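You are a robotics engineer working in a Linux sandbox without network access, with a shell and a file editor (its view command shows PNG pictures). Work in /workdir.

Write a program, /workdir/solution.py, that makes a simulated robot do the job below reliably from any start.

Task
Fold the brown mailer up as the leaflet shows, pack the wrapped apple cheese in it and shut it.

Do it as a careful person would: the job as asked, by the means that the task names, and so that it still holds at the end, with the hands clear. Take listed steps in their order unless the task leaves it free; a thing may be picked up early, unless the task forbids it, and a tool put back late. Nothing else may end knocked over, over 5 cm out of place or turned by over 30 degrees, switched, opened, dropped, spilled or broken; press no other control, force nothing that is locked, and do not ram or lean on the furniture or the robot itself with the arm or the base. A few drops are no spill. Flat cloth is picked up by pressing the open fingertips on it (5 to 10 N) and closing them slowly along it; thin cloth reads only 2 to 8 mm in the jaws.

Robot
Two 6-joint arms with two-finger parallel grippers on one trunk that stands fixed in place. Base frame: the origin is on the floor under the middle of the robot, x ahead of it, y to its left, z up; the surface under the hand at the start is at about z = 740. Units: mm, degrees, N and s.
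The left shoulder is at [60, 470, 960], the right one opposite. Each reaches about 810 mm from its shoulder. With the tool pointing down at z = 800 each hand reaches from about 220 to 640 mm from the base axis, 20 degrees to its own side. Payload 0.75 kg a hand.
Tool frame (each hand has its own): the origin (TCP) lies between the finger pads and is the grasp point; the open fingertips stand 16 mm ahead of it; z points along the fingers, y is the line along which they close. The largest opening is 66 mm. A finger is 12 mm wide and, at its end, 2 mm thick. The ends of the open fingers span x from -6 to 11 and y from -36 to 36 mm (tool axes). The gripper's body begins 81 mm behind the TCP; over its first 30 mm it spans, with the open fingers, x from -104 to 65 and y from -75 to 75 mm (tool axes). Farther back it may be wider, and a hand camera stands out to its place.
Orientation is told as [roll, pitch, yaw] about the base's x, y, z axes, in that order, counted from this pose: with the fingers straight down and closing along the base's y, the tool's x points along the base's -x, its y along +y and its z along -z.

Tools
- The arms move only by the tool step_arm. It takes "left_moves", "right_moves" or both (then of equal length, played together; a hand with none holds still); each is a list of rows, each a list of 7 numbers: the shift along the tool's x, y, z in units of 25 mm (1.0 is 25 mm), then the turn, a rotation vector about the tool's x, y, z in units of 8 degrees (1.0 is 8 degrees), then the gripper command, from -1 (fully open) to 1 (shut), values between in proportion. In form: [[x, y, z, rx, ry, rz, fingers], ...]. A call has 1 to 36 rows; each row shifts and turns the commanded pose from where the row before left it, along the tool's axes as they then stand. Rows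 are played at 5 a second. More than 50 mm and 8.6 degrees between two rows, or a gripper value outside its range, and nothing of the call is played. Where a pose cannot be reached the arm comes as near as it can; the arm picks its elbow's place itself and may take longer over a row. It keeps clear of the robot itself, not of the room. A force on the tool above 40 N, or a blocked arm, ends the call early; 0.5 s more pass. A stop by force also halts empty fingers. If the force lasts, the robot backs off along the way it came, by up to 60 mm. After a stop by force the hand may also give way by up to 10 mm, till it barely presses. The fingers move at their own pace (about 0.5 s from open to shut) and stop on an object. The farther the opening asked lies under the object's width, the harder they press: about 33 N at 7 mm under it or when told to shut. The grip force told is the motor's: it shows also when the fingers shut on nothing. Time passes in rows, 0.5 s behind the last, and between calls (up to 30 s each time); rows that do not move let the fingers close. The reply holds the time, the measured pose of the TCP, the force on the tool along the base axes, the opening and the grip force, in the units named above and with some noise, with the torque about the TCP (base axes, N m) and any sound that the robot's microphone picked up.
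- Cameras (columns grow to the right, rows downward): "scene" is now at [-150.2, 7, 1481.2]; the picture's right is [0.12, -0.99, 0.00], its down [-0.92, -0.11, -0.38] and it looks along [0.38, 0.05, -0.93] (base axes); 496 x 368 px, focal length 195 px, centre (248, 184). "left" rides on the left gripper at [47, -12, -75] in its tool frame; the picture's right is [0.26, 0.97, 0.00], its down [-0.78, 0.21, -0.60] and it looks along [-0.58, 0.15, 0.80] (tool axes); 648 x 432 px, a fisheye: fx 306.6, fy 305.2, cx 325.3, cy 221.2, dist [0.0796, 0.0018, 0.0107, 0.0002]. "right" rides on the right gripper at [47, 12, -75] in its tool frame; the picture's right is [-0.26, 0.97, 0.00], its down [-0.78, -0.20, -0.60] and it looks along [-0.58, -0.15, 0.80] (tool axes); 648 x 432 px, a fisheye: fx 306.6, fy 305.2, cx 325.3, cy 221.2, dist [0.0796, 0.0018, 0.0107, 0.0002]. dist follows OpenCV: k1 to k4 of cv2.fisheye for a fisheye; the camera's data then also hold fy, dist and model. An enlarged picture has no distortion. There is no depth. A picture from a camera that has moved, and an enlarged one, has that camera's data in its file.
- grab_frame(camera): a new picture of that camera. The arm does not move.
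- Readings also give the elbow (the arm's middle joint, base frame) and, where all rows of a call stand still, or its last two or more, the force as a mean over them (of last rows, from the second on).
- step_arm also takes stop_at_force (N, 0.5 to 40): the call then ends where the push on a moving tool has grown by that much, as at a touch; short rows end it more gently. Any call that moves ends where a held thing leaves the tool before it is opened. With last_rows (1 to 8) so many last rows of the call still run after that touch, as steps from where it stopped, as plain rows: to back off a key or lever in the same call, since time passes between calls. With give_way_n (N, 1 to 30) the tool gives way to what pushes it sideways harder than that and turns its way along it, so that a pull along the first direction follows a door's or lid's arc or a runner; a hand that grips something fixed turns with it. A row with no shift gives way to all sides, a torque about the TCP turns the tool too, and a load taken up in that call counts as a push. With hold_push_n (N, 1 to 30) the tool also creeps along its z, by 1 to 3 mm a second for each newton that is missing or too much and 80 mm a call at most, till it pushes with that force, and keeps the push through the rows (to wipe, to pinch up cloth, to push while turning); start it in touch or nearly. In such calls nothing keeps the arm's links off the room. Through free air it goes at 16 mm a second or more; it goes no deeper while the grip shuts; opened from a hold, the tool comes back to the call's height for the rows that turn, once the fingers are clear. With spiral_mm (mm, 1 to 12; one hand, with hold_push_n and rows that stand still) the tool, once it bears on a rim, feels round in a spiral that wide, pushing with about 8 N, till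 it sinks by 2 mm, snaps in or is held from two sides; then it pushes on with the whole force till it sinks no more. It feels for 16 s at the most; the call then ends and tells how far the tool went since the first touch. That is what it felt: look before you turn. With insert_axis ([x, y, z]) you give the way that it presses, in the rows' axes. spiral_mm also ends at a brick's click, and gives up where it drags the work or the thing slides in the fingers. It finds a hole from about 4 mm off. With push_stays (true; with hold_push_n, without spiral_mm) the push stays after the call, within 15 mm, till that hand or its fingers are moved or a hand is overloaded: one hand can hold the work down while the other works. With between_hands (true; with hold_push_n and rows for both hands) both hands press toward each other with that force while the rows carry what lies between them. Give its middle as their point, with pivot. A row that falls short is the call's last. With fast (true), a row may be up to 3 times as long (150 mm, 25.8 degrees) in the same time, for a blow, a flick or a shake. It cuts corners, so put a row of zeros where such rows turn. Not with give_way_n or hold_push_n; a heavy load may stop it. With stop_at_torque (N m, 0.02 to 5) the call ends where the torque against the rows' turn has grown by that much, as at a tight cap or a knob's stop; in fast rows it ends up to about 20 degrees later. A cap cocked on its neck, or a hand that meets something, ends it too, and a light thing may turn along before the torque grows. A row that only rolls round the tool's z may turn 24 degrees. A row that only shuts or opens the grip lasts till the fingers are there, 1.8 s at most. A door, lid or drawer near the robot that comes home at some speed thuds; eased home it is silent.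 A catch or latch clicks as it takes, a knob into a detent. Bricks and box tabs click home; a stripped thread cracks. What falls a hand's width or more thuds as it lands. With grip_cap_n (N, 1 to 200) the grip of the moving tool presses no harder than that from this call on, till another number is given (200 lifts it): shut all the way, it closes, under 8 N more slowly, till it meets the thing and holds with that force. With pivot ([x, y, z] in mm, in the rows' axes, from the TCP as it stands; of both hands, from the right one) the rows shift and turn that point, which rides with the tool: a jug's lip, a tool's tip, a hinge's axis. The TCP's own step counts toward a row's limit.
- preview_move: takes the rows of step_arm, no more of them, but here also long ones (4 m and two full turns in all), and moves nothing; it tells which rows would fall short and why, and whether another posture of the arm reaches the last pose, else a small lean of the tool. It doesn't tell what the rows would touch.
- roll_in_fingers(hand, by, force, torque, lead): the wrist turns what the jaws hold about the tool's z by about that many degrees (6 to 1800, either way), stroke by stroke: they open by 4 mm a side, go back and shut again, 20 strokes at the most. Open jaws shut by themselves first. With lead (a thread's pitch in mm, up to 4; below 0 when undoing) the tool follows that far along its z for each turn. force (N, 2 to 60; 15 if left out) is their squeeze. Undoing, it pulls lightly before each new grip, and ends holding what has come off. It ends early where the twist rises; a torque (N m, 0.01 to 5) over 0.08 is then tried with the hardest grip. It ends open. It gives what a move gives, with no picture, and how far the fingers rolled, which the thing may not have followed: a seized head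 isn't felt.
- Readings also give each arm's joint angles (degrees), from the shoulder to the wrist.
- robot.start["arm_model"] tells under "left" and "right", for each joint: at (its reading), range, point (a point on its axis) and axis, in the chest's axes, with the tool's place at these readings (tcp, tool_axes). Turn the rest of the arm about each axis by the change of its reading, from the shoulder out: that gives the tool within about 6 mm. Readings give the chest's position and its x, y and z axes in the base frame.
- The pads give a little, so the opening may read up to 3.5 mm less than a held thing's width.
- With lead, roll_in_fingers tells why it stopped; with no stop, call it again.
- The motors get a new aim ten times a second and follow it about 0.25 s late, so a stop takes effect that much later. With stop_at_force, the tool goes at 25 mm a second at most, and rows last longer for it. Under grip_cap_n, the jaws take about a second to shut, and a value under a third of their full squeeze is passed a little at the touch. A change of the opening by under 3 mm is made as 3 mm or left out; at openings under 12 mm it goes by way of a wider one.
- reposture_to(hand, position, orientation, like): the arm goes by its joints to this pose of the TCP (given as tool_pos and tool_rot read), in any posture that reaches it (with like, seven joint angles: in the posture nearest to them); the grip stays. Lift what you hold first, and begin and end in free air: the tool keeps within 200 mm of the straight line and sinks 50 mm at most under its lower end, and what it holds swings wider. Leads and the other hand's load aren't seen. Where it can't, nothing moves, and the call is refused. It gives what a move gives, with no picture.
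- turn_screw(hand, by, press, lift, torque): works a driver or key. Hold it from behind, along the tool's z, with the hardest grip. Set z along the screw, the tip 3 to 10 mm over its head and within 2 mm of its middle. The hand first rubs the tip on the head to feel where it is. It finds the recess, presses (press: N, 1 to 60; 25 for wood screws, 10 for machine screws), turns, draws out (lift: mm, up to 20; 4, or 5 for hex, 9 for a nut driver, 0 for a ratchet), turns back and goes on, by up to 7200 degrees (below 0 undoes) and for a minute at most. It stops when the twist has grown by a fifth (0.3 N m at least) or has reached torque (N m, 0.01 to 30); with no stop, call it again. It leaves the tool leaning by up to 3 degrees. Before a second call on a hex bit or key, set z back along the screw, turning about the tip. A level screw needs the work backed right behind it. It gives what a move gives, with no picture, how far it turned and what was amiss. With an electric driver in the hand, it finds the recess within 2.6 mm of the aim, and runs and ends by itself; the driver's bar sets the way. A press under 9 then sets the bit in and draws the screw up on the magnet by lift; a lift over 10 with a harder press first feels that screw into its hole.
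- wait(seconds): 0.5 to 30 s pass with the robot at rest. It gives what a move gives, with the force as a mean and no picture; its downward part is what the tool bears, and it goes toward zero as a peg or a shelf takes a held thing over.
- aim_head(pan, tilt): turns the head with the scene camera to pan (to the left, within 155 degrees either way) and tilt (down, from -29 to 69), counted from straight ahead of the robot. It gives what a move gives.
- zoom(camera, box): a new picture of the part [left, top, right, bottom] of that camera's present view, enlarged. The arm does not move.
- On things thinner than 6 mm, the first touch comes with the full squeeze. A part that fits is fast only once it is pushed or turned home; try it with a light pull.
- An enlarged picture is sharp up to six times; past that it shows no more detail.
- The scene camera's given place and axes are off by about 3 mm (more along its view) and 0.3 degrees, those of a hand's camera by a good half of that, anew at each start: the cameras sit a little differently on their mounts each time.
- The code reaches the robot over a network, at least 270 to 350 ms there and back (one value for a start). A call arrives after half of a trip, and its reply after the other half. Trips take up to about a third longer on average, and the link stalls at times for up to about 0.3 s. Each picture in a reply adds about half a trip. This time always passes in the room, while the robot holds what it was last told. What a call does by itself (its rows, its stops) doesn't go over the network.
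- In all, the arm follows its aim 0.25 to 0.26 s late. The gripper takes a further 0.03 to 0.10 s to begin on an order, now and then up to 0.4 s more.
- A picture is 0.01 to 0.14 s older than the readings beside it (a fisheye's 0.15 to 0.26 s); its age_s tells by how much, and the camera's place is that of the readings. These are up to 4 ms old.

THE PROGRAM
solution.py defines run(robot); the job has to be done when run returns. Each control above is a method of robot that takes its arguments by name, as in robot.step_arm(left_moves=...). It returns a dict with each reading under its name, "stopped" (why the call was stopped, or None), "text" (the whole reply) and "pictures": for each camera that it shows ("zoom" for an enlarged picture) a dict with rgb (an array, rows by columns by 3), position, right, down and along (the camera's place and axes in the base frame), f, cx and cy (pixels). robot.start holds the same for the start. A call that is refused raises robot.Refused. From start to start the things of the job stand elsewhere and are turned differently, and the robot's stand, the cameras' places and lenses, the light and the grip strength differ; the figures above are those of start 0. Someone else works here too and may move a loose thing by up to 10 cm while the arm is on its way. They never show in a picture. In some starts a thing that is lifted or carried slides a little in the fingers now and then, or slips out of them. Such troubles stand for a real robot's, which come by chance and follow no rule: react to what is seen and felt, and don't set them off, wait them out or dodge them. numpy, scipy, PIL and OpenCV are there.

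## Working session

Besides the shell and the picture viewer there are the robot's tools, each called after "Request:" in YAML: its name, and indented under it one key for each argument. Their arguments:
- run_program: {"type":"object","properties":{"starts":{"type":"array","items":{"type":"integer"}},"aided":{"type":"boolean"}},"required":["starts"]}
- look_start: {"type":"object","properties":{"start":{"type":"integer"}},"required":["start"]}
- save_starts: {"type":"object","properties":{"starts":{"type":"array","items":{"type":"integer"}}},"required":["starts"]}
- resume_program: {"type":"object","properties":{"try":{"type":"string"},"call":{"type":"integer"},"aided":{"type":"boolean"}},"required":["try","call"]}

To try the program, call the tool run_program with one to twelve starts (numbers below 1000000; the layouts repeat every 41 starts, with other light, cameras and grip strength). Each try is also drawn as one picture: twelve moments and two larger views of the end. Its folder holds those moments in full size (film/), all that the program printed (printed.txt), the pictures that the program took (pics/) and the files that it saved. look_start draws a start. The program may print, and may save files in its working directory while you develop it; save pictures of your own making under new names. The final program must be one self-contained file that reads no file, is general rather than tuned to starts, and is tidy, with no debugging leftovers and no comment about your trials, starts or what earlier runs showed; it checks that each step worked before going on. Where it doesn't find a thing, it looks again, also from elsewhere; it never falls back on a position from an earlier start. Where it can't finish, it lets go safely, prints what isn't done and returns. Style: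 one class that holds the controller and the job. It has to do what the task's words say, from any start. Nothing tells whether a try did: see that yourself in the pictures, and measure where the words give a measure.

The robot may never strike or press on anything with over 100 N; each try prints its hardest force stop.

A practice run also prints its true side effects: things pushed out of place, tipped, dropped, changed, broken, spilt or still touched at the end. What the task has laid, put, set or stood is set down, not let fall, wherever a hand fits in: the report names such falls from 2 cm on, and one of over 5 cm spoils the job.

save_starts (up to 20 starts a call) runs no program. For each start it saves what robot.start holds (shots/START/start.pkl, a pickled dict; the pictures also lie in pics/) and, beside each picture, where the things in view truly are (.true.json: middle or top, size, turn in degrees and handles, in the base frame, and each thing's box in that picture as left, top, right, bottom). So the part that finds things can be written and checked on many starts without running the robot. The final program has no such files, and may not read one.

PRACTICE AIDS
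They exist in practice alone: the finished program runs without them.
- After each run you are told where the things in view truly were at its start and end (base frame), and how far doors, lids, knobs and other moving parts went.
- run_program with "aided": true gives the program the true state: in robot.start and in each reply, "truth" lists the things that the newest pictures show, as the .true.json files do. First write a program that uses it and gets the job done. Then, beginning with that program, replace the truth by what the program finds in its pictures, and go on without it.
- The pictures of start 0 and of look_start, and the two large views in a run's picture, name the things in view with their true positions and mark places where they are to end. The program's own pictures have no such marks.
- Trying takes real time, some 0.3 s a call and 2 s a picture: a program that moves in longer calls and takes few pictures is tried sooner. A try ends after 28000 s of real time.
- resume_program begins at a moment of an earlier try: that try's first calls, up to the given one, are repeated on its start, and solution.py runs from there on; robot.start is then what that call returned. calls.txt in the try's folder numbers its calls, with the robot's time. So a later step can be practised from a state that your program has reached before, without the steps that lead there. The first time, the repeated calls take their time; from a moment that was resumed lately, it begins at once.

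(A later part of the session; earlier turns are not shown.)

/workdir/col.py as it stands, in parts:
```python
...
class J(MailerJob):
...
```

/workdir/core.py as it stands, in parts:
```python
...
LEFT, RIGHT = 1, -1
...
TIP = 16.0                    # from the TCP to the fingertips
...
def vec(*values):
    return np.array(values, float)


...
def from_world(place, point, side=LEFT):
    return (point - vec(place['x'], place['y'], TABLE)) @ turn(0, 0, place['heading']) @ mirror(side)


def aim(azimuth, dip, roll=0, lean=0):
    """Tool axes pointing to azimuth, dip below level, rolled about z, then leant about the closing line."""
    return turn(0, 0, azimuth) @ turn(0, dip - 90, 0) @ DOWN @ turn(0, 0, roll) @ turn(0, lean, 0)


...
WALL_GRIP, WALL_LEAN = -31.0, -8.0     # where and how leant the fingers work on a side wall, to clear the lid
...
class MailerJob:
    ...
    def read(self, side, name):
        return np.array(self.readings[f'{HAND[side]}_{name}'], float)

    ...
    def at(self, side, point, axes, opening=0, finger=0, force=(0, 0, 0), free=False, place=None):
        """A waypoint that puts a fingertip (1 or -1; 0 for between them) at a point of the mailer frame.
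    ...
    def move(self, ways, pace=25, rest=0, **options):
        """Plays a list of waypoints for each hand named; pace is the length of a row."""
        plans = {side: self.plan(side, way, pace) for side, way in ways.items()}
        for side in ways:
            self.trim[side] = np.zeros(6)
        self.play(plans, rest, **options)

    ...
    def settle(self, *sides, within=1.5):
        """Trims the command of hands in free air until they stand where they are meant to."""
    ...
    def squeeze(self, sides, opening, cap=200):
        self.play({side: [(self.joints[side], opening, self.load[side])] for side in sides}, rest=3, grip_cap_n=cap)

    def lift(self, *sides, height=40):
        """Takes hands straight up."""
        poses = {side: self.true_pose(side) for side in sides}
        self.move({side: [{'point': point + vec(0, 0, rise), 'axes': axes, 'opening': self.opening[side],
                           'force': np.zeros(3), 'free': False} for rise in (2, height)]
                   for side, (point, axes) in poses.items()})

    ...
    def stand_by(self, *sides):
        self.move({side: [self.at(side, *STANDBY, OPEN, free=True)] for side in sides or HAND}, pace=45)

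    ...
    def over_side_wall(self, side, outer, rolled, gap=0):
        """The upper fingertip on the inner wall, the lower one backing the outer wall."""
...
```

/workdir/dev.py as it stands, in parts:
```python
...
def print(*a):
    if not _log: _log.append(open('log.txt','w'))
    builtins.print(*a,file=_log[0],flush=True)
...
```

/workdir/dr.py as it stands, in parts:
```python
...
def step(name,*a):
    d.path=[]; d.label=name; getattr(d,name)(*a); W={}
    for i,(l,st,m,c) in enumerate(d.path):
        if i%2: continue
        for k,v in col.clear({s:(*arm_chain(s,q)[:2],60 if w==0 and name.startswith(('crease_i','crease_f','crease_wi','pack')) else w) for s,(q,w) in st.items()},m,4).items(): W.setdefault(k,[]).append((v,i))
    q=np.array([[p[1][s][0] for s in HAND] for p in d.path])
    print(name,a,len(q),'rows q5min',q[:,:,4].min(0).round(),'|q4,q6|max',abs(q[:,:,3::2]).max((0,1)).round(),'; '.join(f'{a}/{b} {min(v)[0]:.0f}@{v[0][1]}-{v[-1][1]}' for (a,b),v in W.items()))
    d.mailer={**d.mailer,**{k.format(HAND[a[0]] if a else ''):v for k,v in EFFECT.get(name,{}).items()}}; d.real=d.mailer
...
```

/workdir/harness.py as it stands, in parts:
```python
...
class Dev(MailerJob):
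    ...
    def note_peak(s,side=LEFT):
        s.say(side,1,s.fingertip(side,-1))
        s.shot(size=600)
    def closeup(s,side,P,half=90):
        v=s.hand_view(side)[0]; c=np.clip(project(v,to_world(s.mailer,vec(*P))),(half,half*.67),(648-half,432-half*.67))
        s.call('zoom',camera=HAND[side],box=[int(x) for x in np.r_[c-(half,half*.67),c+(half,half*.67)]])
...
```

```bash
cd /workdir && sed -n 420,1067p core.py | tail -c +29501; cat l.sh dr.py col.py dry.py sheet.py
```

```text
axes, opening, finger)

    def behind_ear(self, side, wall, angle, gap=0):
        ear, end = f'left {wall} ear', 1 if wall == 'back' else -1
        azimuth = np.interp(angle, (0, 70, 150), (-108, -82, -64)) if wall == 'back' else -75
        angles = {wall: np.interp(angle, (0, 40, 135), (self.angle(wall), 90, 84 if wall == 'back' else 98)), ear: angle}
        return self.against(side, ear, (end * 78, 137), angles, aim(azimuth, np.interp(angle, (20, 75), (39, 45)), -90), gap=gap)

    def fold_ear(self, side, wall):
        first = self.angle(f'{wall} ear', side)
        start = self.behind_ear(side, wall, first, 22)
        self.move({side: [{**start, 'point': start['point'] - 65 * start['axes'][:, 2], 'free': True}, start]}, pace=35)
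        self.swing(side, lambda angle: self.behind_ear(side, wall, angle), first - 12, 156 if wall == 'back' else 132, 70, 3, 3)
        self.move({side: [self.at(side, (0, 175, 60), aim(-85, 45, -90))]})

    def fold_ears(self, side):
        self.hold(-side, (-8, 112), 54, 50)
        for wall in ('back', 'front'):
            self.fold_ear(side, wall)
        self.stand_by(side)
        self.let_go(-side)

    def under_side_wall(self, side, angle, gap=0):
        angles = {'left outer': angle, 'left inner': self.angle('inner', side) + angle / 8}
        return self.against(side, 'left inner', (-10, 212), angles, aim(-90, 30 + angle / 15, -90), OPEN, 1, gap)

    def raise_side_wall(self, side):
        first = self.angle('outer', side)
        if first < 8:
            way = [self.at(side, point, aim(-90, 30, -90), OPEN, 1) for point in ((-10, 250, 40), (-10, 245, 8))]
        else:
            way = [self.under_side_wall(side, first, gap) for gap in (30, 12)]
        self.move({side: [{**way[0], 'free': True}, way[1]]}, pace=35)
        self.settle(side)
        self.swing(side, lambda angle: self.under_side_wall(side, angle), first - 2, 90, 36, 2)

    def crease_wall_top(self, side):
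        """Takes the side wall by its faces down to its top crease and overbends that crease."""
        def grip(outer, dip, opening=0, back=0, press=0):
            axes = aim(-90, dip, 90)
            point = spot('left outer', (-16, 161.4, 0), {'left outer': outer}) - back * axes[:, 2]
            return self.at(side, point, axes, opening, force=(0, 0, -press))

        self.move({side: [self.at(side, (-16, 235, 125), aim(-90, 45, -90), OPEN), {**grip(42, 76, 56, 90), 'free': True}]}, pace=40)
        self.move({side: [grip(46, 76, 56, 12)]})
        self.settle(side)
        self.move({side: [grip(46, 76, 50, -1.5), grip(46, 76, 14, -1.5)]}, pace=10, rest=2)
        self.squeeze([side], 0)
        self.note_peak(side)
        self.move({side: [grip(36, 90, 0, -1), grip(20, 108, 0, 0, 2), grip(10, 122, 0, 0, 4)]}, pace=12, rest=12)
        self.note_peak(side)
        self.move({side: [grip(38, 110, 0, 3)]}, pace=12)
        self.squeeze([side], 24)
        self.move({side: [grip(38, 110, 24, 100), self.at(side, (-16, 215, 150), aim(-90, 80, 90), 24)]}, pace=35)

    def over_side_wall(self, side, outer, rolled, gap=0):
        """The upper fingertip on the inner wall, the lower one backing the outer wall."""
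        top = np.interp(rolled, (20, 75, 130, 180), (0, 55, 85, 90))
        dip = np.interp(outer + rolled, (150, 185, 220, 239, 246, 254, 269), (37, 60, 77, 88, 95, 95, 91))
        angles = {'left outer': outer, 'left top': top, 'left inner': rolled - top}
        axes, point = aim(-90, dip, -90, WALL_LEAN), (WALL_GRIP, 215)
        behind = spot('left outer', (0, 120, -3), angles)
        normal = behind - spot('left outer', (0, 120, -2), angles)
        opening = (behind - spot('left inner', (*point, -2.5), angles)) @ normal / (axes[:, 1] @ normal)
        opening += np.interp(outer, (65, 82), (25, 0))
        return self.against(side, 'left inner', point, angles, axes, np.clip(opening, 0, OPEN), -1, gap)

    def roll_side_wall(self, side):
        def roll(first, last):
            self.move({side: [self.over_side_wall(side, np.interp(angle, (90, 150), (84, 89)), angle)
                              for angle in np.linspace(first, last, 2 + int((last - first) / 7))]}, pace=10)
            self.note_peak(side)

        outer, rolled = self.angle('outer', side), self.angle('top', side) + self.angle('inner', side)
        start = self.over_side_wall(side, outer, rolled, 30)
        self.move({side: [{**start, 'point': start['point'] + vec(0, 30 * side, 55), 'free': True}, start]}, pace=35)
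        self.move({side: [self.over_side_wall(side, angle, rolled, gap)
                          for angle, gap in zip(np.linspace(outer, 84, 7), (4, 3, 2, 1, 0, 0, 0))]}, pace=14)
        roll(rolled, 150)
        self.leave_inside(-side)
        roll(150, 165)
        roll(165, 180)
        self.squeeze([side], 0, 200)
        self.note_peak(side)
        for cap in (12, 7):
            self.squeeze([side], 0, cap)
            self.note_peak(side)
        self.squeeze([side], min(self.read(side, 'width') + 20, OPEN))
        self.lift(side, height=80)
        self.stand_by(side)

    def leave_inside(self, side):
        self.lift(side, height=3)
        self.move({side: [self.at(side, point, aim(-90, 77, 90)) for point in ((-17, 68, 85), (-17, 170, 110))]}, pace=35)

    def fold_side_wall(self, side):
        self.hold_inside(-side)
        if self.angle('back') < 80:
            self.swing_back_wall(side, 95, 80, 2)
            self.look()
        self.raise_side_wall(side)
        self.crease_wall_top(side)
        self.look()
        self.roll_side_wall(side)
        self.lift(-side, height=90)
        self.stand_by(-side)

    def hold_inside(self, side):
        axes = aim(-90, 77, 90)
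        self.move({side: [self.at(side, (-14, 120, 120), axes, free=True), self.at(side, (-17, 49, 85), axes)]}, pace=40)
        self.press({side: (-17, 49)}, axes, 18)
# usage: sh l.sh [cols] : logs of the latest run batch
n=$(ls -d runs/*/ | tail -1 | cut -c6-8)
for r in runs/${n}_*; do echo "#### $r"; sed "s/ ear/E/g; s/: /=/g; s/, / /g; s/front/f/g; s/back/b/g; s/inner/in/g; s/outer/out/g; s/  */ /g" $r/log.txt | cut -c1-${1:-200}; done
"""dry run of solution.py with clearance report per step; EFFECT gives the angles that each step leaves"""
import sys,dry,harness
from dry import *
import solution,col
EFFECT={'crease_inner_wall':{'{} inner':20},'crease_back_wall':{'back':12},'raise_back_wall':{'back':44},'crease_front_wall':{'front':20},'overbend_front_wall':{'front':80},'overbend_back_wall':{'back':80,'lid':5},
'fold_ears':{'{} front ear':82,'{} back ear':82},'raise_side_wall':{'{} outer':45},'prep':{'{} outer':45},'crease_wall_top':{'{} outer':30,'{} top':55},'roll_side_wall':{'{} outer':90,'{} top':90,'{} inner':90,'{} front ear':90,'{} back ear':90,'front':86,'back':86},'fold_wing':{'{} wing':75},'fold_tuck':{'tuck':80}}
d=Dry(39); d.real=d.mailer={'x':float(sys.argv[1]) if len(sys.argv)>1 else 330.,'y':0.,'heading':0.}
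if len(sys.argv)>2: d.mailer.update(eval(sys.argv[2]))
for s in HAND:
    w=d.at(s,*STANDBY); d.joints[s]=d.joints_for(s,w['point'],w['axes']); d.command[s]=arm_chain(s,d.joints[s])[:2]
d.sync(); solution.Dev=lambda *a:d
for h in HAND.values(): d.readings[h+'_grip_force']=0
d.look=lambda *a:d.mailer.update({'left outer':44,'right outer':44}) if d.label=='fold_side_wall' else None; d.note_peak=d.note_crease=lambda *a:None
rd=d.read; d.read=lambda s,n:np.array(60.) if n=='width' and d.opening[s]==0 and d.label.startswith(('crease_i','crease_f','crease_w'+'i','pack')) else rd(s,n)
def step(name,*a):
    d.path=[]; d.label=name; getattr(d,name)(*a); W={}
    for i,(l,st,m,c) in enumerate(d.path):
        if i%2: continue
        for k,v in col.clear({s:(*arm_chain(s,q)[:2],60 if w==0 and name.startswith(('crease_i','crease_f','crease_wi','pack')) else w) for s,(q,w) in st.items()},m,4).items(): W.setdefault(k,[]).append((v,i))
    q=np.array([[p[1][s][0] for s in HAND] for p in d.path])
    print(name,a,len(q),'rows q5min',q[:,:,4].min(0).round(),'|q4,q6|max',abs(q[:,:,3::2]).max((0,1)).round(),'; '.join(f'{a}/{b} {min(v)[0]:.0f}@{v[0][1]}-{v[-1][1]}' for (a,b),v in W.items()))
    d.mailer={**d.mailer,**{k.format(HAND[a[0]] if a else ''):v for k,v in EFFECT.get(name,{}).items()}}; d.real=d.mailer
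d.step=step
solution.run(None)
"""approximate clearance checker (dev)"""
from core import *
from scipy.spatial import cKDTree
from scipy.ndimage import distance_transform_edt
DT=[distance_transform_edt(s==0)/2 for s in STENCILS]
def box(x,y,z,h=6):
    g=np.stack(np.meshgrid(*[np.linspace(a,b,2+int(abs(b-a)/h)) for a,b in(x,y,z)],indexing='ij'),-1)
    m=np.ones(g.shape[:3],bool); m[1:-1,1:-1,1:-1]=0; return g[m]
def parts(side,w):
    P={}
    for f in(1,-1):
        pts=[box((-6-.3*d,6+.3*d),(f*w/2,f*(w/2+2+.4*min(d,72))),(16-d,16-d),4) for d in np.arange(0,92,3.)]
        pts=np.concatenate(pts); n=f*side
        P[f'tip{n:+d}']=pts[pts[:,2]>0]; P[f'fin{n:+d}']=pts[pts[:,2]<=0]
    P['rail']=np.r_[box((-18,18),(-75,75),(-77,-97)),box((-32,32),(-45,45),(-77,-111))]
    P['d405']=np.r_[box((-104,-58),(-22,22),(-81,-125)),box((-60,-30),(-12,12),(-100,-125))]
    P['eye']=box((38,65),(-12*side-9,-12*side+9),(-68,-100))
    P['body']=box((-32,32),(-32,32),(-111,-235),8)
    return P
def cloud(side,p,R,w,q=None):
    P={k:p+v@R.T for k,v in parts(side,w).items()}
    q=arm_joints(side,p,R) if q is None else q
    if q is not None:
        o=arm_chain(side,q)[2]; a,b=o[2],o[3]; u=(b-a)/300; v=np.cross(u,(0,0,1)); v/=np.linalg.norm(v); n=np.cross(u,v)
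        P['arm']=np.array([a+u*t+28*(v*np.cos(k)+n*np.sin(k)) for t in range(0,301,15) for k in np.arange(0,6.28,.6)])
    return P
def clear(poses,mailer,lim=8,skip=('tip',)):
    """poses: side->(point,axes,opening)"""
    C={s:cloud(s,*v) for s,v in poses.items()}; out={}
    A,O=panel_frames(mailer)
    for s,P in C.items():
        for k,pts in P.items():
            n=HAND[s][0]+'.'+k
            if not k.startswith(skip):
                out[n,'table']=pts[:,2].min()-TABLE
                for i,name in enumerate(PANELS):
                    l=(pts-O[i])@A[i]; c=np.clip(np.round((l[:,:2]+STENCIL_ORIGIN)*2),0,vec(*STENCIL_SIZE)-1).astype(int)
                    out[n,name]=np.hypot(DT[i][c[:,0],c[:,1]],l[:,2]).min()-HALF
            out[n,'plate']=np.hypot(np.maximum(pts[:,0]-180,0),np.maximum(abs(pts[:,2]-814)-19,0)).min()
    if len(C)==2:
        for k,a in C[LEFT].items():
            t=cKDTree(a)
            for j,b in C[RIGHT].items(): out['l.'+k,'r.'+j]=t.query(b,distance_upper_bound=30)[0].min()-8
    return {k:v for k,v in out.items() if v<lim}
def sweep(items,lim=8):
    """items: (tag,{side:waypoint},mailer) -> worst clearances"""
    worst={}; qs={}
    for tag,ways,m in items:
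        for s,w in ways.items():
            q=arm_joints(s,w['point'],w['axes'])
            if q is None: print('UNREACHABLE',tag,HAND[s])
            else: qs.setdefault(s,[]).append(q)
        for k,v in clear({s:(w['point'],w['axes'],w['opening']) for s,w in ways.items()},m,lim).items():
            worst.setdefault(k,[]).append((v,tag))
    print('  ',{HAND[s][0]:f'q5 {np.min(q,0)[4]:.0f}..{np.max(q,0)[4]:.0f} q4 {np.min(q,0)[3]:.0f}..{np.max(q,0)[3]:.0f} q6 {np.min(q,0)[5]:.0f}..{np.max(q,0)[5]:.0f}' for s,q in qs.items()})
    print('  ','; '.join(f'{a}/{b} {min(v)[0]:.0f}@{v[0][1]}'+(f'-{v[-1][1]}' if len(v)>1 else '') for (a,b),v in worst.items()))
class J(MailerJob):
    def __init__(s,x=330): s.mailer={'x':x,'y':0,'heading':0}
"""offline dry run: ideal arms, no pictures"""
import harness,builtins,pickle,json,types,sys
from harness import *
harness._f.append(sys.stdout)
class Dry(Dev):
    def __init__(s,n=39):
        st=pickle.load(open(f'/workdir/shots/{n}/start.pkl','rb')); s.n=0; s.truth={}; s.path=[]; s.label=''
        MailerJob.__init__(s,types.SimpleNamespace(start=st)); s.readings=dict(st)
        th={}
        for c in('scene','left','right'): th.update({t['name']:t for t in json.load(open(f'/workdir/shots/{n}/pics/000_{c}.true.json'))['things']})
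        P=lambda t:{'x':t['centre'][0],'y':t['centre'][1],'heading':t['yaw']+90}
        s.real=P(th['brown mailer']); s.realcheese=P(th['wrapped apple cheese']); s.mailer=dict(s.real); s.cheese=dict(s.realcheese)
        for side in HAND: s.joints[side]=s.read_joints(side); s.command[side]=s.read_pose(side)
    def call(s,tool,**a): s.n+=1; s.sync(); return {'stopped':None,'text':''}
    def sync(s):
        for side,h in HAND.items():
            p,R=arm_chain(side,s.joints[side])[:2]
            s.readings.update({h+'_tool_pos':p,h+'_tool_rot':Rotation.from_matrix(R@DOWN).as_euler('xyz',True),h+'_joint angles':np.insert(s.joints[side],2,0),h+'_width':s.opening[side]})
    def reposture(s,side,p,R): super().reposture(side,p,R); s.sync()
    def play(s,plans,rest=0,**o):
        for i in range(max(map(len,plans.values()))):
            s.path.append((s.label,{side:(plans[side][min(i,len(plans[side])-1)][:2] if side in plans else (s.joints[side],s.opening[side])) for side in HAND},dict(s.mailer),dict(s.cheese)))
        return super().play(plans,rest,**o)
    def find_blank(s,level=False): s.mailer=dict(s.real); return True
    def find_cheese(s): s.cheese=dict(s.realcheese); return True
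    def sight(s,side): s.sightings[side].append(0); return True
    def hand_view(s,side): return None,None
    def holds_cheese(s): s.realcheese=dict(s.waiting); return True
    def slide(s,points,stations): super().slide(points,stations); s.real={**s.real,**stations[-1]}; s.mailer=dict(s.real)
    def snap(s,name): pass
    def shot(s,*a,**k): pass
    def zoom(s,*a,**k): pass
    def say(s,*a): pass
core.fit_cheese=lambda v,p,span:(p,99)
if __name__=='__main__':
    for n in range(41):
        d=Dry(n); c=d.cheese
        d.choose_places=lambda:None; d.get_ready()
        d.bench={'x':float(np.clip(c['x']+350-325,290,WORK_X)),'y':0,'heading':0}; d.waiting={'x':590,'y':max(-330,c['y']-165),'heading':0}
        try:
            for st in('clear_cheese','place_blank','calibrate'): getattr(d,st)()
            q=np.array([[p[1][s][0] for s in HAND] for p in d.path]); print(n,len(q),'q5min',q[:,:,4].min(0).round(),end=' | ')
        except RuntimeError as e: print('\n',n,st,e)
import sys,glob,os
from PIL import Image,ImageDraw
# usage: sheet.py run pattern cols [scale] [first:last]
run=sorted(glob.glob(f'runs/{sys.argv[1]}*'))[-1] if sys.argv[1]!='-' else sorted(glob.glob('runs/*'),key=os.path.getmtime)[-1]
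f=sorted(set(sum([glob.glob(f'{run}/pics/*{p}*.png') for p in sys.argv[2].split(',')],[])))
cols=int(sys.argv[3]);sc=float(sys.argv[4]) if len(sys.argv)>4 else 1
if len(sys.argv)>5: f=eval(f'f[{sys.argv[5]}]')
w,h=int(496*sc),int(368*sc)
W=Image.new('RGB',(w*cols,h*((len(f)+cols-1)//cols)))
for i,x in enumerate(f):
    m=Image.open(x).convert('RGB');k=min(w/m.width,h/m.height);m=m.resize((int(m.width*k),int(m.height*k)),Image.LANCZOS)
    ImageDraw.Draw(m).text((2,2),os.path.basename(x)[:-4],fill=(255,255,0));W.paste(m,((i%cols)*w,(i//cols)*h))
W.save('pics/a.png');print(run,len(f))
```

Request:
resume_program:
  try: "046_start39"
  call: 302
  aided: true

```text
start 39: the program ran to its end; ended at 661 s after 21 calls; force stops 1, the hardest at 41 N; side effects: none; picture: runs/047_start39/film.png
truly, at the start (base frame, mm): brown mailer middle [320.0, 117.0, 741.0], turned -89.0 degrees; wrapped apple cheese middle [266.0, -230.0, 756.0], turned -92.0 degrees; brown mailer inside top [324.0, 117.0, 743.0], turned -89.0 degrees; brown mailer left outer wall middle [316.0, 247.0, 741.0], turned to 0.0 degrees (shut 90.0, open 0.0); brown mailer right inner wall middle [325.0, -82.0, 741.0], turned to 0.0 degrees (shut 90.0, open 0.0); brown mailer back wall middle [413.0, 120.0, 741.0], turned to -0.0 degrees (shut 90.0, open 0.0); brown mailer right wall top middle [324.0, -47.0, 741.0], turned to 0.0 degrees (shut 90.0, open 0.0); brown mailer front wall middle [227.0, 115.0, 741.0], turned to 0.0 degrees (shut 90.0, open 0.0); brown mailer right front ear middle [231.0, -7.0, 741.0], turned to -0.0 degrees (shut 90.0, open 0.0); brown mailer right outer wall middle [323.0, -13.0, 741.0], turned to 0.0 degrees (shut 90.0, open 0.0);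 brown mailer left back ear middle [408.0, 242.0, 741.0], turned to 0.0 degrees (shut 90.0, open 0.0); brown mailer left wall top middle [315.0, 282.0, 741.0], turned to 0.0 degrees (shut 90.0, open 0.0); brown mailer left front ear middle [225.0, 237.0, 741.0], turned to -0.0 degrees (shut 90.0, open 0.0); brown mailer left inner wall middle [314.0, 316.0, 741.0], turned to 0.0 degrees (shut 90.0, open 0.0); brown mailer right back ear middle [414.0, -3.0, 741.0], turned to 0.0 degrees (shut 90.0, open 0.0); brown mailer lid middle [504.0, 122.0, 741.0], turned to 0.0 degrees (shut 90.0, open 0.0)
truly, at the end (base frame, mm): brown mailer middle [393.0, 32.0, 741.0], turned -88.0 degrees; wrapped apple cheese middle [590.0, -333.0, 756.0], turned -90.0 degrees; brown mailer inside top [397.0, 32.0, 743.0], turned -88.0 degrees; brown mailer left inner wall middle [387.0, 229.0, 751.0], turned to 18.1 degrees (shut 90.0, open 0.0); brown mailer left wall top middle [388.0, 196.0, 742.0], turned to 0.1 degrees (shut 90.0, open 0.0); brown mailer left lid wing middle [466.0, 144.0, 864.0], turned to 0.1 degrees (shut 90.0, open 0.0); brown mailer left outer wall middle [389.0, 161.0, 742.0], turned to 0.0 degrees (shut 90.0, open 0.0); brown mailer right inner wall middle [398.0, -112.0, 810.0], turned to 22.1 degrees (shut 90.0, open 0.0); brown mailer left front ear middle [353.0, 130.0, 774.0], turned to 80.0 degrees (shut 90.0, open 0.0); brown mailer right wall top middle [398.0, -121.0, 777.0], turned to 56.2 degrees (shut 90.0, open 0.0); brown mailer left back ear middle [428.0, 128.0, 775.0], turned to 89.4 degrees (shut 90.0, open 0.0); brown mailer right outer wall middle [397.0, -94.0, 758.0], turned to 30.4 degrees (shut 90.0, open 0.0); brown mailer right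 lid wing middle [474.0, -76.0, 864.0], turned to 0.0 degrees (shut 90.0, open 0.0); brown mailer right front ear middle [360.0, -67.0, 774.0], turned to 84.0 degrees (shut 90.0, open 0.0); brown mailer right back ear middle [434.0, -62.0, 775.0], turned to 90.2 degrees (shut 90.0, open 0.0); brown mailer lid middle [470.0, 34.0, 864.0], turned to 0.4 degrees (shut 90.0, open 0.0)
truly, parts that move: brown mailer left outer wall turns from 90 (shut) to 0 (open) degrees: 0 at the start, 0 to 0.1 on the way, 0 at the end; brown mailer right inner wall turns from 90 (shut) to 0 (open) degrees: 0 at the start, 0 to 33.8 on the way, 22.1 at the end; brown mailer back wall turns from 90 (shut) to 0 (open) degrees: -0 at the start, -0 to 82.7 on the way, 82.7 at the end; brown mailer right wall top turns from 90 (shut) to 0 (open) degrees: 0 at the start, 0 to 100.5 on the way, 56.2 at the end; brown mailer front wall turns from 90 (shut) to 0 (open) degrees: 0 at the start, 0 to 87.1 on the way, 86 at the end; brown mailer right front ear turns from 90 (shut) to 0 (open) degrees: -0 at the start, -0 to 90 on the way, 84 at the end; brown mailer right outer wall turns from 90 (shut) to 0 (open) degrees: 0 at the start, 0 to 84.8 on the way, 30.4 at the end; brown mailer left back ear turns from 90 (shut) to 0 (open) degrees: 0 at the start, 0 to 89.5 on the way, 89.4 at the end
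```

```bash
cd /workdir && sh l.sh 260; ls runs/047_start39/pics; cat runs/047_start39/calls.txt | tail -25 | cut -c1-160
```

```text
#### runs/047_start39
resumed at call 302 613.2 613.2
>> crease_wall_top -1
306 r tip [-13.6 136.1 46.7] err [2.2 3.4 0.8] F [-4. -4.8 5.9] w 4.3 [-13.6 140.3 45.7]
 ang 307 {Rin=18 b=83 Rtop=17 f=86 RfE=84 Rout=49 LbE=90 LfE=84 Lin=18 RbE=90} [388.0 9.0 741.0] 1.0 0
308 r tip [-12.7 158.5 10.6] err [ 3.2 0.8 -1. ] F [-3. -7.3 5.8] w 2.6 [-12.7 160.7 12. ]
 ang 309 {Rin=19 b=83 Rtop=100 f=86 RfE=90 Rout=7 LbE=90 LfE=84 Lin=18 RbE=90} [388.0 9.0 741.0] 1.0 0
 ang 313 {Rin=18 b=83 Rtop=56 f=86 RfE=84 Rout=30 LbE=90 LfE=84 Lin=18 RbE=90} [388.0 9.0 741.0] 1.0 0
== crease_wall_top=call 314 t 639.5 383.9 5.4 0.7
>> roll_side_wall -1
 ! 316 stopped in row 13 (right hand)=the force on the tool passed its limit at 41 N (the readings are from after the stop); the commanded pose is now the measured one
STOP stopped in row 13 (right hand)=the force on the tool passed
 ang 322 {Rin=22 b=83 Rtop=56 f=86 RfE=84 Rout=30 LbE=89 LfE=80 Lin=18 RbE=90} [393.0 32.0 741.0] 2.0 0
== roll_side_wall=call 323 t 660.4 389.2 28.1 1.7
358_zoom.json
358_zoom.png
360_zoom.json
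360_zoom.png
364_zoom.json
364_zoom.png
374_zoom.json
374_zoom.png
299 607.4 s zoom
300 611.4 s step_arm
301 611.7 s zoom
302 613.2 s wait
303 620.1 s step_arm
304 621.7 s step_arm
305 624.1 s step_arm
306 625.9 s step_arm
307 626.2 s zoom
308 631.6 s step_arm
309 631.9 s zoom
310 633.5 s step_arm
311 635.3 s step_arm
312 637.7 s step_arm
313 638.0 s zoom
314 639.5 s wait
315 646.3 s step_arm
316 649.6 s step_arm
317 651.2 s step_arm
318 652.6 s step_arm
319 654.2 s step_arm
320 656.8 s reposture_to
321 658.6 s reposture_to
322 658.9 s zoom
323 660.4 s wait
```

View /workdir/runs/047_start39/film.png

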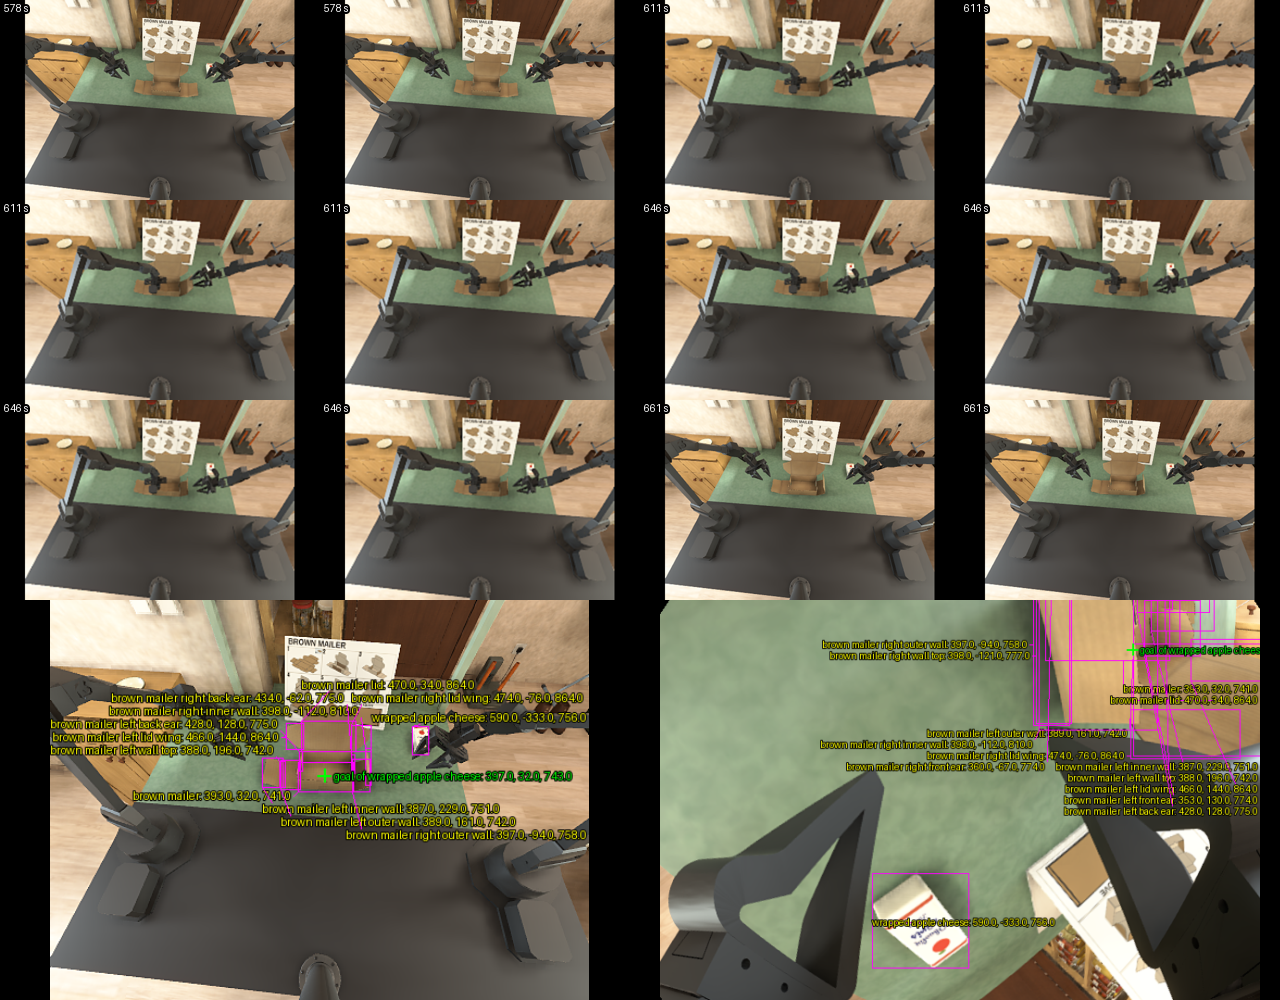

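```bash
cd /workdir; ls runs/047_start39/film
```

```text
00_578s.png
01_578s.png
02_611s.png
03_611s.png
04_611s.png
05_611s.png
06_646s.png
07_646s.png
08_646s.png
09_646s.png
10_661s.png
11_661s.png
```

```bash
cd /workdir && cat > t.py <<'E'
from col import *
np.set_printoptions(precision=1,suppress=True)
j=J(385)
for o,r,g in [(a,74,g) for a,g in zip(np.linspace(30,84,7),(4,3,2,1,0,0,0))]+[(np.interp(a,(90,150),(84,89)),a,0) for a in range(80,181,10)]:
    w=j.over_side_wall(LEFT,o,r,g)
    up=from_world(j.mailer,w['tip']); lo=from_world(j.mailer,w['point']+w['axes']@vec(0,w['opening']/2,TIP))
    l=lo-vec(0,98.2,1.4); n=vec(0,np.sin(np.radians(o)),-np.cos(np.radians(o)))
    print(f'{o:.0f} {r:.0f}',up,lo,f"open {w['opening']:.0f} lower gap {l@n-1.4:.1f}")
E
python3 t.py; cat runs/043_start39/log.txt | cut -c1-200 | tail -22; ls runs/043_start39; git log 2>/dev/null | head -3
```

```text
30 74 [-31.  148.8  86.8] [-31.  188.6  34.1] open 66 lower gap 15.5
39 74 [-31.  133.8  93.2] [-31.  173.5  40.5] open 66 lower gap 15.6
48 74 [-31.  117.9  97. ] [-31.  157.7  44.3] open 66 lower gap 14.1
57 74 [-31.  102.   98.2] [-31.  141.7  45.5] open 66 lower gap 11.0
66 74 [-31.   86.3  97. ] [-31.  126.   44.3] open 66 lower gap 6.5
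75 74 [-31.   71.5  94.2] [-31.  111.3  41.4] open 66 lower gap 0.9
84 74 [-31.   57.4  88.9] [-31.  101.8  40.1] open 66 lower gap -1.9
84 80 [-31.   55.2  84.1] [-31.  102.9  38.4] open 66 lower gap -0.6
84 90 [-31.   52.8  75.7] [-31.  104.9  36.1] open 65 lower gap 1.6
85 100 [-31.   50.9  66.3] [-31.  104.2  35.4] open 62 lower gap 1.5
86 110 [-31.   50.7  57. ] [-31.  103.4  32.6] open 58 lower gap 1.4
86 120 [-31.   52.2  47.9] [-31.  102.7  30. ] open 54 lower gap 1.3
87 130 [-31.   55.3  39.4] [-31.  102.   27.5] open 48 lower gap 1.2
88 140 [-31.   60.   32.4] [-31.  101.5  26.3] open 42 lower gap 1.1
89 150 [-31.   65.8  26.5] [-31.  101.1  25.2] open 35 lower gap 1.1
89 160 [-31.   72.9  22.3] [-31.  101.   24.7] open 28 lower gap 1.0
89 170 [-31.   80.7  19.4] [-31.  101.   20.7] open 20 lower gap 1.0
89 180 [-31.   88.9  17.9] [-31.  101.1  18.1] open 12 lower gap 1.2
336 r tip [-34.3 108.6  35.3] err [ 3.8 -3.2 -2.8] F [-1.5 -3.3 -3.8] w 66.0 [-33.8  64.3  84.2]
336 l tip [-18.7  52.3   2.8] err [-3.   0.8 -0.9] F [ 1.5 -2.7 12. ] w 0.0
   ang 338 {Rinner: 24, back: 79, Rtop: 60, front: 80, Rfront ear: 86, Router: 75, Lback ear: 70, Lfront ear: 82, Linner: 18, Rback ear: 86} [393.0, -2.0, 741.0] -1.0 0
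339 r tip [-33.5 104.7  37.8] err [4.6 0.1 0.3] F [-4.  -6.1  3.3] w 57.4 [-33.1  55.2  67. ]
339 l tip [-18.7  52.3   2.8] err [-3.   0.8 -0.9] F [ 1.  -1.7 14.2] w 0.0
   ang 341 {Rinner: 29, back: 79, Rtop: 70, front: 80, Rfront ear: 88, Router: 81, Lback ear: 70, Lfront ear: 82, Linner: 18, Rback ear: 88} [393.0, -2.0, 741.0] -1.0 0
   ! 342 stopped in row 6 (right hand): the held thing left the tool; the commanded pose is now the measured one
344 r tip [-33.5  99.6  29.9] err [4.5 1.6 1.1] F [-0.4 -2.7  2.9] w 40.6 [-33.5  60.3  40. ]
344 l tip [-18.3  52.2   3.7] err [-2.5  0.7 -0.1] F [ 1.7 -2.7 12.7] w 0.0
   ang 346 {Rinner: 65, back: 80, Rtop: 67, front: 80, Rfront ear: 89, Router: 88, Lback ear: 70, Lfront ear: 82, Linner: 18, Rback ear: 89} [393.0, -2.0, 741.0] -1.0 0
   ! 347 stopped in row 6 (right hand): the held thing left the tool; the commanded pose is now the measured one
349 r tip [-35.9  98.8  27.4] err [2.1 2.4 3.1] F [-2.9 -5.2  2.7] w 26.7 [-35.8  72.3  30. ]
349 l tip [-18.1  52.8   3.2] err [-2.3  1.2 -0.6] F [ 2.4 -3.6 13.7] w 0.0
   ang 351 {Rinner: 90, back: 81, Rtop: 64, front: 81, Rfront ear: 89, Router: 89, Lback ear: 70, Lfront ear: 82, Linner: 18, Rback ear: 89} [393.0, -1.0, 741.0] -2.0 0
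352 r tip [-35.7  97.3  26.7] err [2.2 3.7 4. ] F [-2.8 -5.1  3.8] w 12.5 [-35.7  84.8  26.9]
352 l tip [-17.8  52.5   4.1] err [-2.1  1.   0.3] F [ 2.1 -3.4 12.5] w 0.0
   ang 354 {Rinner: 108, back: 82, Rtop: 66, front: 82, Rfront ear: 90, Router: 90, Lback ear: 70, Lfront ear: 82, Linner: 18, Rback ear: 90} [393.0, -1.0, 741.0] -2.0 0
355 r tip [-35.7  97.2  25.9] err [2.2 1.9 3.1] F [-1.2 -2.6  4.8] w 8.2 [-35.7  89.   26. ]
355 l tip [-18.7  53.1   3.6] err [-2.9  1.5 -0.2] F [ 0.4 -1.3 14.1] w 0.0
   ang 357 {Rinner: 115, back: 83, Rtop: 65, front: 83, Rfront ear: 90, Router: 90, Lback ear: 70, Lfront ear: 82, Linner: 18, Rback ear: 90} [393.0, -1.0, 741.0] -2.0 0
   ang 361 {Rinner: 61, back: 83, Rtop: 52, front: 83, Rfront ear: 83, Router: 51, Lback ear: 70, Lfront ear: 82, Linner: 18, Rback ear: 82} [393.0, -1.0, 741.0] -2.0 0
== roll_side_wall: call 362 t 657.2 389.0 -4.3 -1.7
calls.txt
film
film.png
log.txt
look361.pkl
pics
printed.txt
snap362.pkl
solution.py
```

```bash
cd /workdir && python3 - <<'E'
s=open('core.py').read()
s=s.replace("axes, point = aim(-90, dip, -90, WALL_LEAN), (WALL_GRIP, 215)","axes = aim(-90, dip, -90, WALL_LEAN)\n        point = WALL_GRIP, np.interp(outer + rolled, (105, 158, 195), (197, 206, 215))")
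open('core.py','w').write(s)
E
python3 t.py | head -10
cat > solution.py <<'E'
import sys; sys.path.insert(0,'/workdir')
from harness import *
@guard
def run(robot):
    d=Dev(robot,'047_start39')
    if robot is None: d.step('hold_inside',LEFT)
    d.step('roll_side_wall',RIGHT)
E
python3 dr.py 385 "{'front':86,'back':83,'right outer':30,'right top':56,'right inner':18,'right front ear':84,'right back ear':90,'left front ear':84,'left back ear':90}"
```

```text
30 74 [-31.  153.2  69.3] [-31.  189.8  20.8] open 61 lower gap 27.6
39 74 [-31.  140.3  77.9] [-31.  177.5  28.5] open 62 lower gap 27.4
48 74 [-31.  126.   84.2] [-31.  164.5  33.1] open 64 lower gap 26.7
57 74 [-31.  110.9  88. ] [-31.  150.6  35.3] open 66 lower gap 24.1
66 74 [-31.   95.5  89.3] [-31.  135.2  36.6] open 66 lower gap 18.1
75 74 [-31.   80.6  88.7] [-31.  119.4  37.2] open 64 lower gap 9.8
84 74 [-31.   65.7  85.5] [-31.  105.5  41.7] open 59 lower gap 1.7
84 80 [-31.   62.5  82. ] [-31.  105.4  40.8] open 59 lower gap 1.7
84 90 [-31.   57.9  75.1] [-31.  105.2  39.2] open 59 lower gap 1.6
85 100 [-31.   53.4  66.5] [-31.  104.4  37. ] open 59 lower gap 1.5
hold_inside (1,) 39 rows q5min [42. 48.] |q4,q6|max [ 41. 142.] l.fin-1/left front ear 3@36-38
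roll_side_wall (-1,) 71 rows q5min [42. 19.] |q4,q6|max [114. 149.] l.fin-1/left front ear 3@0-36; r.fin-1/right inner -1@12-14; r.fin+1/right inner -1@16-58; r.fin+1/right top 1@18-18; r.fin+1/right front ear -1@32-58; l.rail/r.rail 2@34-38; r.fin-1/right front ear 0@54-56
```

Request:
resume_program:
  try: "047_start39"
  call: 314
  aided: true

```text
start 39: the program ran to its end; ended at 677 s after 21 calls; force stops 0; side effects: none; picture: runs/048_start39/film.png
truly, at the start (base frame, mm): brown mailer middle [320.0, 117.0, 741.0], turned -89.0 degrees; wrapped apple cheese middle [266.0, -230.0, 756.0], turned -92.0 degrees; brown mailer inside top [324.0, 117.0, 743.0], turned -89.0 degrees; brown mailer left outer wall middle [316.0, 247.0, 741.0], turned to 0.0 degrees (shut 90.0, open 0.0); brown mailer right inner wall middle [325.0, -82.0, 741.0], turned to 0.0 degrees (shut 90.0, open 0.0); brown mailer back wall middle [413.0, 120.0, 741.0], turned to -0.0 degrees (shut 90.0, open 0.0); brown mailer right wall top middle [324.0, -47.0, 741.0], turned to 0.0 degrees (shut 90.0, open 0.0); brown mailer front wall middle [227.0, 115.0, 741.0], turned to 0.0 degrees (shut 90.0, open 0.0); brown mailer right front ear middle [231.0, -7.0, 741.0], turned to -0.0 degrees (shut 90.0, open 0.0); brown mailer right outer wall middle [323.0, -13.0, 741.0], turned to 0.0 degrees (shut 90.0, open 0.0); brown mailer left back ear middle [408.0, 242.0, 741.0], turned to 0.0 degrees (shut 90.0, open 0.0); brown mailer left wall top middle [315.0, 282.0, 741.0], turned to 0.0 degrees (shut 90.0, open 0.0); brown mailer left front ear middle [225.0, 237.0, 741.0], turned to -0.0 degrees (shut 90.0, open 0.0); brown mailer left inner wall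 middle [314.0, 316.0, 741.0], turned to 0.0 degrees (shut 90.0, open 0.0); brown mailer right back ear middle [414.0, -3.0, 741.0], turned to 0.0 degrees (shut 90.0, open 0.0); brown mailer lid middle [504.0, 122.0, 741.0], turned to 0.0 degrees (shut 90.0, open 0.0)
truly, at the end (base frame, mm): brown mailer middle [387.0, 11.0, 741.0], turned -89.0 degrees; wrapped apple cheese middle [590.0, -333.0, 756.0], turned -90.0 degrees; brown mailer inside top [391.0, 12.0, 743.0], turned -89.0 degrees; brown mailer left lid wing middle [456.0, 123.0, 865.0], turned to 0.1 degrees (shut 90.0, open 0.0); brown mailer left inner wall middle [383.0, 209.0, 751.0], turned to 18.1 degrees (shut 90.0, open 0.0); brown mailer left front ear middle [349.0, 109.0, 774.0], turned to 83.8 degrees (shut 90.0, open 0.0); brown mailer left wall top middle [384.0, 176.0, 742.0], turned to 0.1 degrees (shut 90.0, open 0.0); brown mailer left outer wall middle [384.0, 141.0, 742.0], turned to 0.0 degrees (shut 90.0, open 0.0); brown mailer left back ear middle [422.0, 107.0, 774.0], turned to 89.4 degrees (shut 90.0, open 0.0); brown mailer right lid wing middle [461.0, -98.0, 865.0], turned to 0.0 degrees (shut 90.0, open 0.0); brown mailer lid middle [458.0, 13.0, 864.0], turned to 0.7 degrees (shut 90.0, open 0.0); brown mailer right wall top middle [389.0, -84.0, 806.0], turned to 72.0 degrees (shut 90.0, open 0.0); brown mailer front wall middle [323.0, 10.0, 773.0], turned to 86.1 degrees (shut 90.0, open 0.0); brown mailer right outer wall middle [389.0, -87.0, 773.0], turned to 89.4 degrees (shut 90.0, open 0.0); brown mailer back wall middle [451.0, 13.0, 773.0], turned to 84.9 degrees (shut 90.0, open 0.0); brown mailer right back ear middle [425.0, -83.0, 774.0], turned to 89.5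 degrees (shut 90.0, open 0.0)
truly, parts that move: brown mailer left outer wall turns from 90 (shut) to 0 (open) degrees: 0 at the start, 0 to 0 on the way, 0 at the end; brown mailer right inner wall turns from 90 (shut) to 0 (open) degrees: 0 at the start, 0 to 101.5 on the way, 101.5 at the end; brown mailer back wall turns from 90 (shut) to 0 (open) degrees: -0 at the start, -0 to 84.9 on the way, 84.9 at the end; brown mailer right wall top turns from 90 (shut) to 0 (open) degrees: 0 at the start, 0 to 100.5 on the way, 72 at the end; brown mailer front wall turns from 90 (shut) to 0 (open) degrees: 0 at the start, 0 to 86.5 on the way, 86.1 at the end; brown mailer right front ear turns from 90 (shut) to 0 (open) degrees: -0 at the start, -0 to 90 on the way, 89.5 at the end; brown mailer right outer wall turns from 90 (shut) to 0 (open) degrees: 0 at the start, 0 to 89.4 on the way, 89.4 at the end; brown mailer left back ear turns from 90 (shut) to 0 (open) degrees: 0 at the start, 0 to 89.5 on the way, 89.4 at the end
```

```bash
cd /workdir; sh l.sh 200
```

```text
#### runs/048_start39
resumed at call 314 639.5 639.5
>> roll_side_wall -1
317 r tip [-27.2 100.2 27.2] err [3.8 1. 2. ] F [-2.2 -4.3 3.2] w 35.6 [-27.1 64.7 28.6]
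 ang 318 {Rin=55 b=84 Rtop=90 f=86 RfE=89 Rout=88 LbE=90 LfE=84 Lin=18 RbE=89} [388.0 9.0 741.0] 1.0 0
321 r tip [-27.5 96.2 26.6] err [3.4 3.3 4.1] F [0.9 3.2 6.5] w 21.8 [-27.4 74.5 25.1]
 ang 322 {Rin=70 b=85 Rtop=93 f=86 RfE=90 Rout=89 LbE=89 LfE=84 Lin=18 RbE=90} [388.0 13.0 741.0] 1.0 0
323 r tip [-27.8 95.9 26.2] err [2.9 6.1 8.2] F [4.9 7.6 4. ] w 14.9 [-27.9 81. 26.3]
 ang 324 {Rin=95 b=85 Rtop=76 f=86 RfE=90 Rout=89 LbE=89 LfE=84 Lin=18 RbE=89} [387.0 12.0 741.0] 1.0 0
325 r tip [-27.7 95.8 26.6] err [2.9 5.7 8.7] F [3.6 5.4 2.9] w 13.9 [-27.8 81.9 26.7]
 ang 326 {Rin=99 b=85 Rtop=74 f=86 RfE=90 Rout=89 LbE=89 LfE=84 Lin=18 RbE=90} [387.0 12.0 741.0] 1.0 0
327 r tip [-28.6 96.2 26.1] err [2.1 5. 8.2] F [3.3 6.7 4.2] w 13.2 [-28.6 83. 26.2]
 ang 328 {Rin=101 b=85 Rtop=72 f=86 RfE=90 Rout=89 LbE=89 LfE=84 Lin=18 RbE=90} [387.0 11.0 741.0] 1.0 0
329 r tip [-28.8 96.6 26.5] err [1.9 4.7 8.6] F [2.2 5.1 3.8] w 13.5 [-28.9 83.1 26.6]
 ang 330 {Rin=102 b=85 Rtop=72 f=86 RfE=90 Rout=89 LbE=89 LfE=84 Lin=18 RbE=90} [387.0 11.0 741.0] 1.0 0
 ang 334 {Rin=102 b=85 Rtop=72 f=86 RfE=90 Rout=89 LbE=89 LfE=84 Lin=18 RbE=90} [387.0 11.0 741.0] 1.0 0
== roll_side_wall=call 335 t 676.9 382.8 8.1 0.9
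```

```bash
cd /workdir && cat > solution.py <<'E'
import sys; sys.path.insert(0,'/workdir')
from harness import *
def close_side_wall(self, side):
    def astride(height, opening=34, dip=90):
        return self.at(side, (WALL_GRIP, 92, height), aim(-90, dip, -90, WALL_LEAN), opening)
    self.move({side: [{**astride(110, 44), 'free': True}, astride(75, 44)]}, pace=35)
    self.settle(side)
    self.move({side: [astride(9, 40)]}, pace=15)
    self.settle(side)
    self.note_peak(side)
    self.squeeze([side], 0, 200)
    self.note_peak(side)
    self.closeup(side,(-30,90,5),100)
    for cap in (12, 7):
        self.squeeze([side], 0, cap)
        self.note_peak(side)
    self.squeeze([side], 34)
    self.note_peak(side)
    self.lift(side, height=90)
    self.stand_by(side)
Dev.close_side_wall=close_side_wall
@guard
def run(robot):
    d=Dev(robot,'048_start39')
    if robot is None: d.closeup=lambda *a:0
    d.step('close_side_wall',RIGHT)
E
python3 dr.py 385 "{'front':86,'back':85,'right outer':89.5,'right top':72,'right inner':102,'right front ear':89,'right back ear':90,'left front ear':84,'left back ear':90}"
```

```text
close_side_wall (-1,) 32 rows q5min [48. 45.] |q4,q6|max [41. 61.] r.fin-1/front 1@14-18; r.fin-1/right front ear 2@16-16; r.fin-1/right top -1@16-16; r.fin-1/right inner -1@16-16; r.fin+1/front 1@16-16; r.fin+1/right front ear -1@16-16; r.fin+1/right outer -1@16-16; r.fin+1/right top -1@16-16; r.fin+1/right inner -1@16-16
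```

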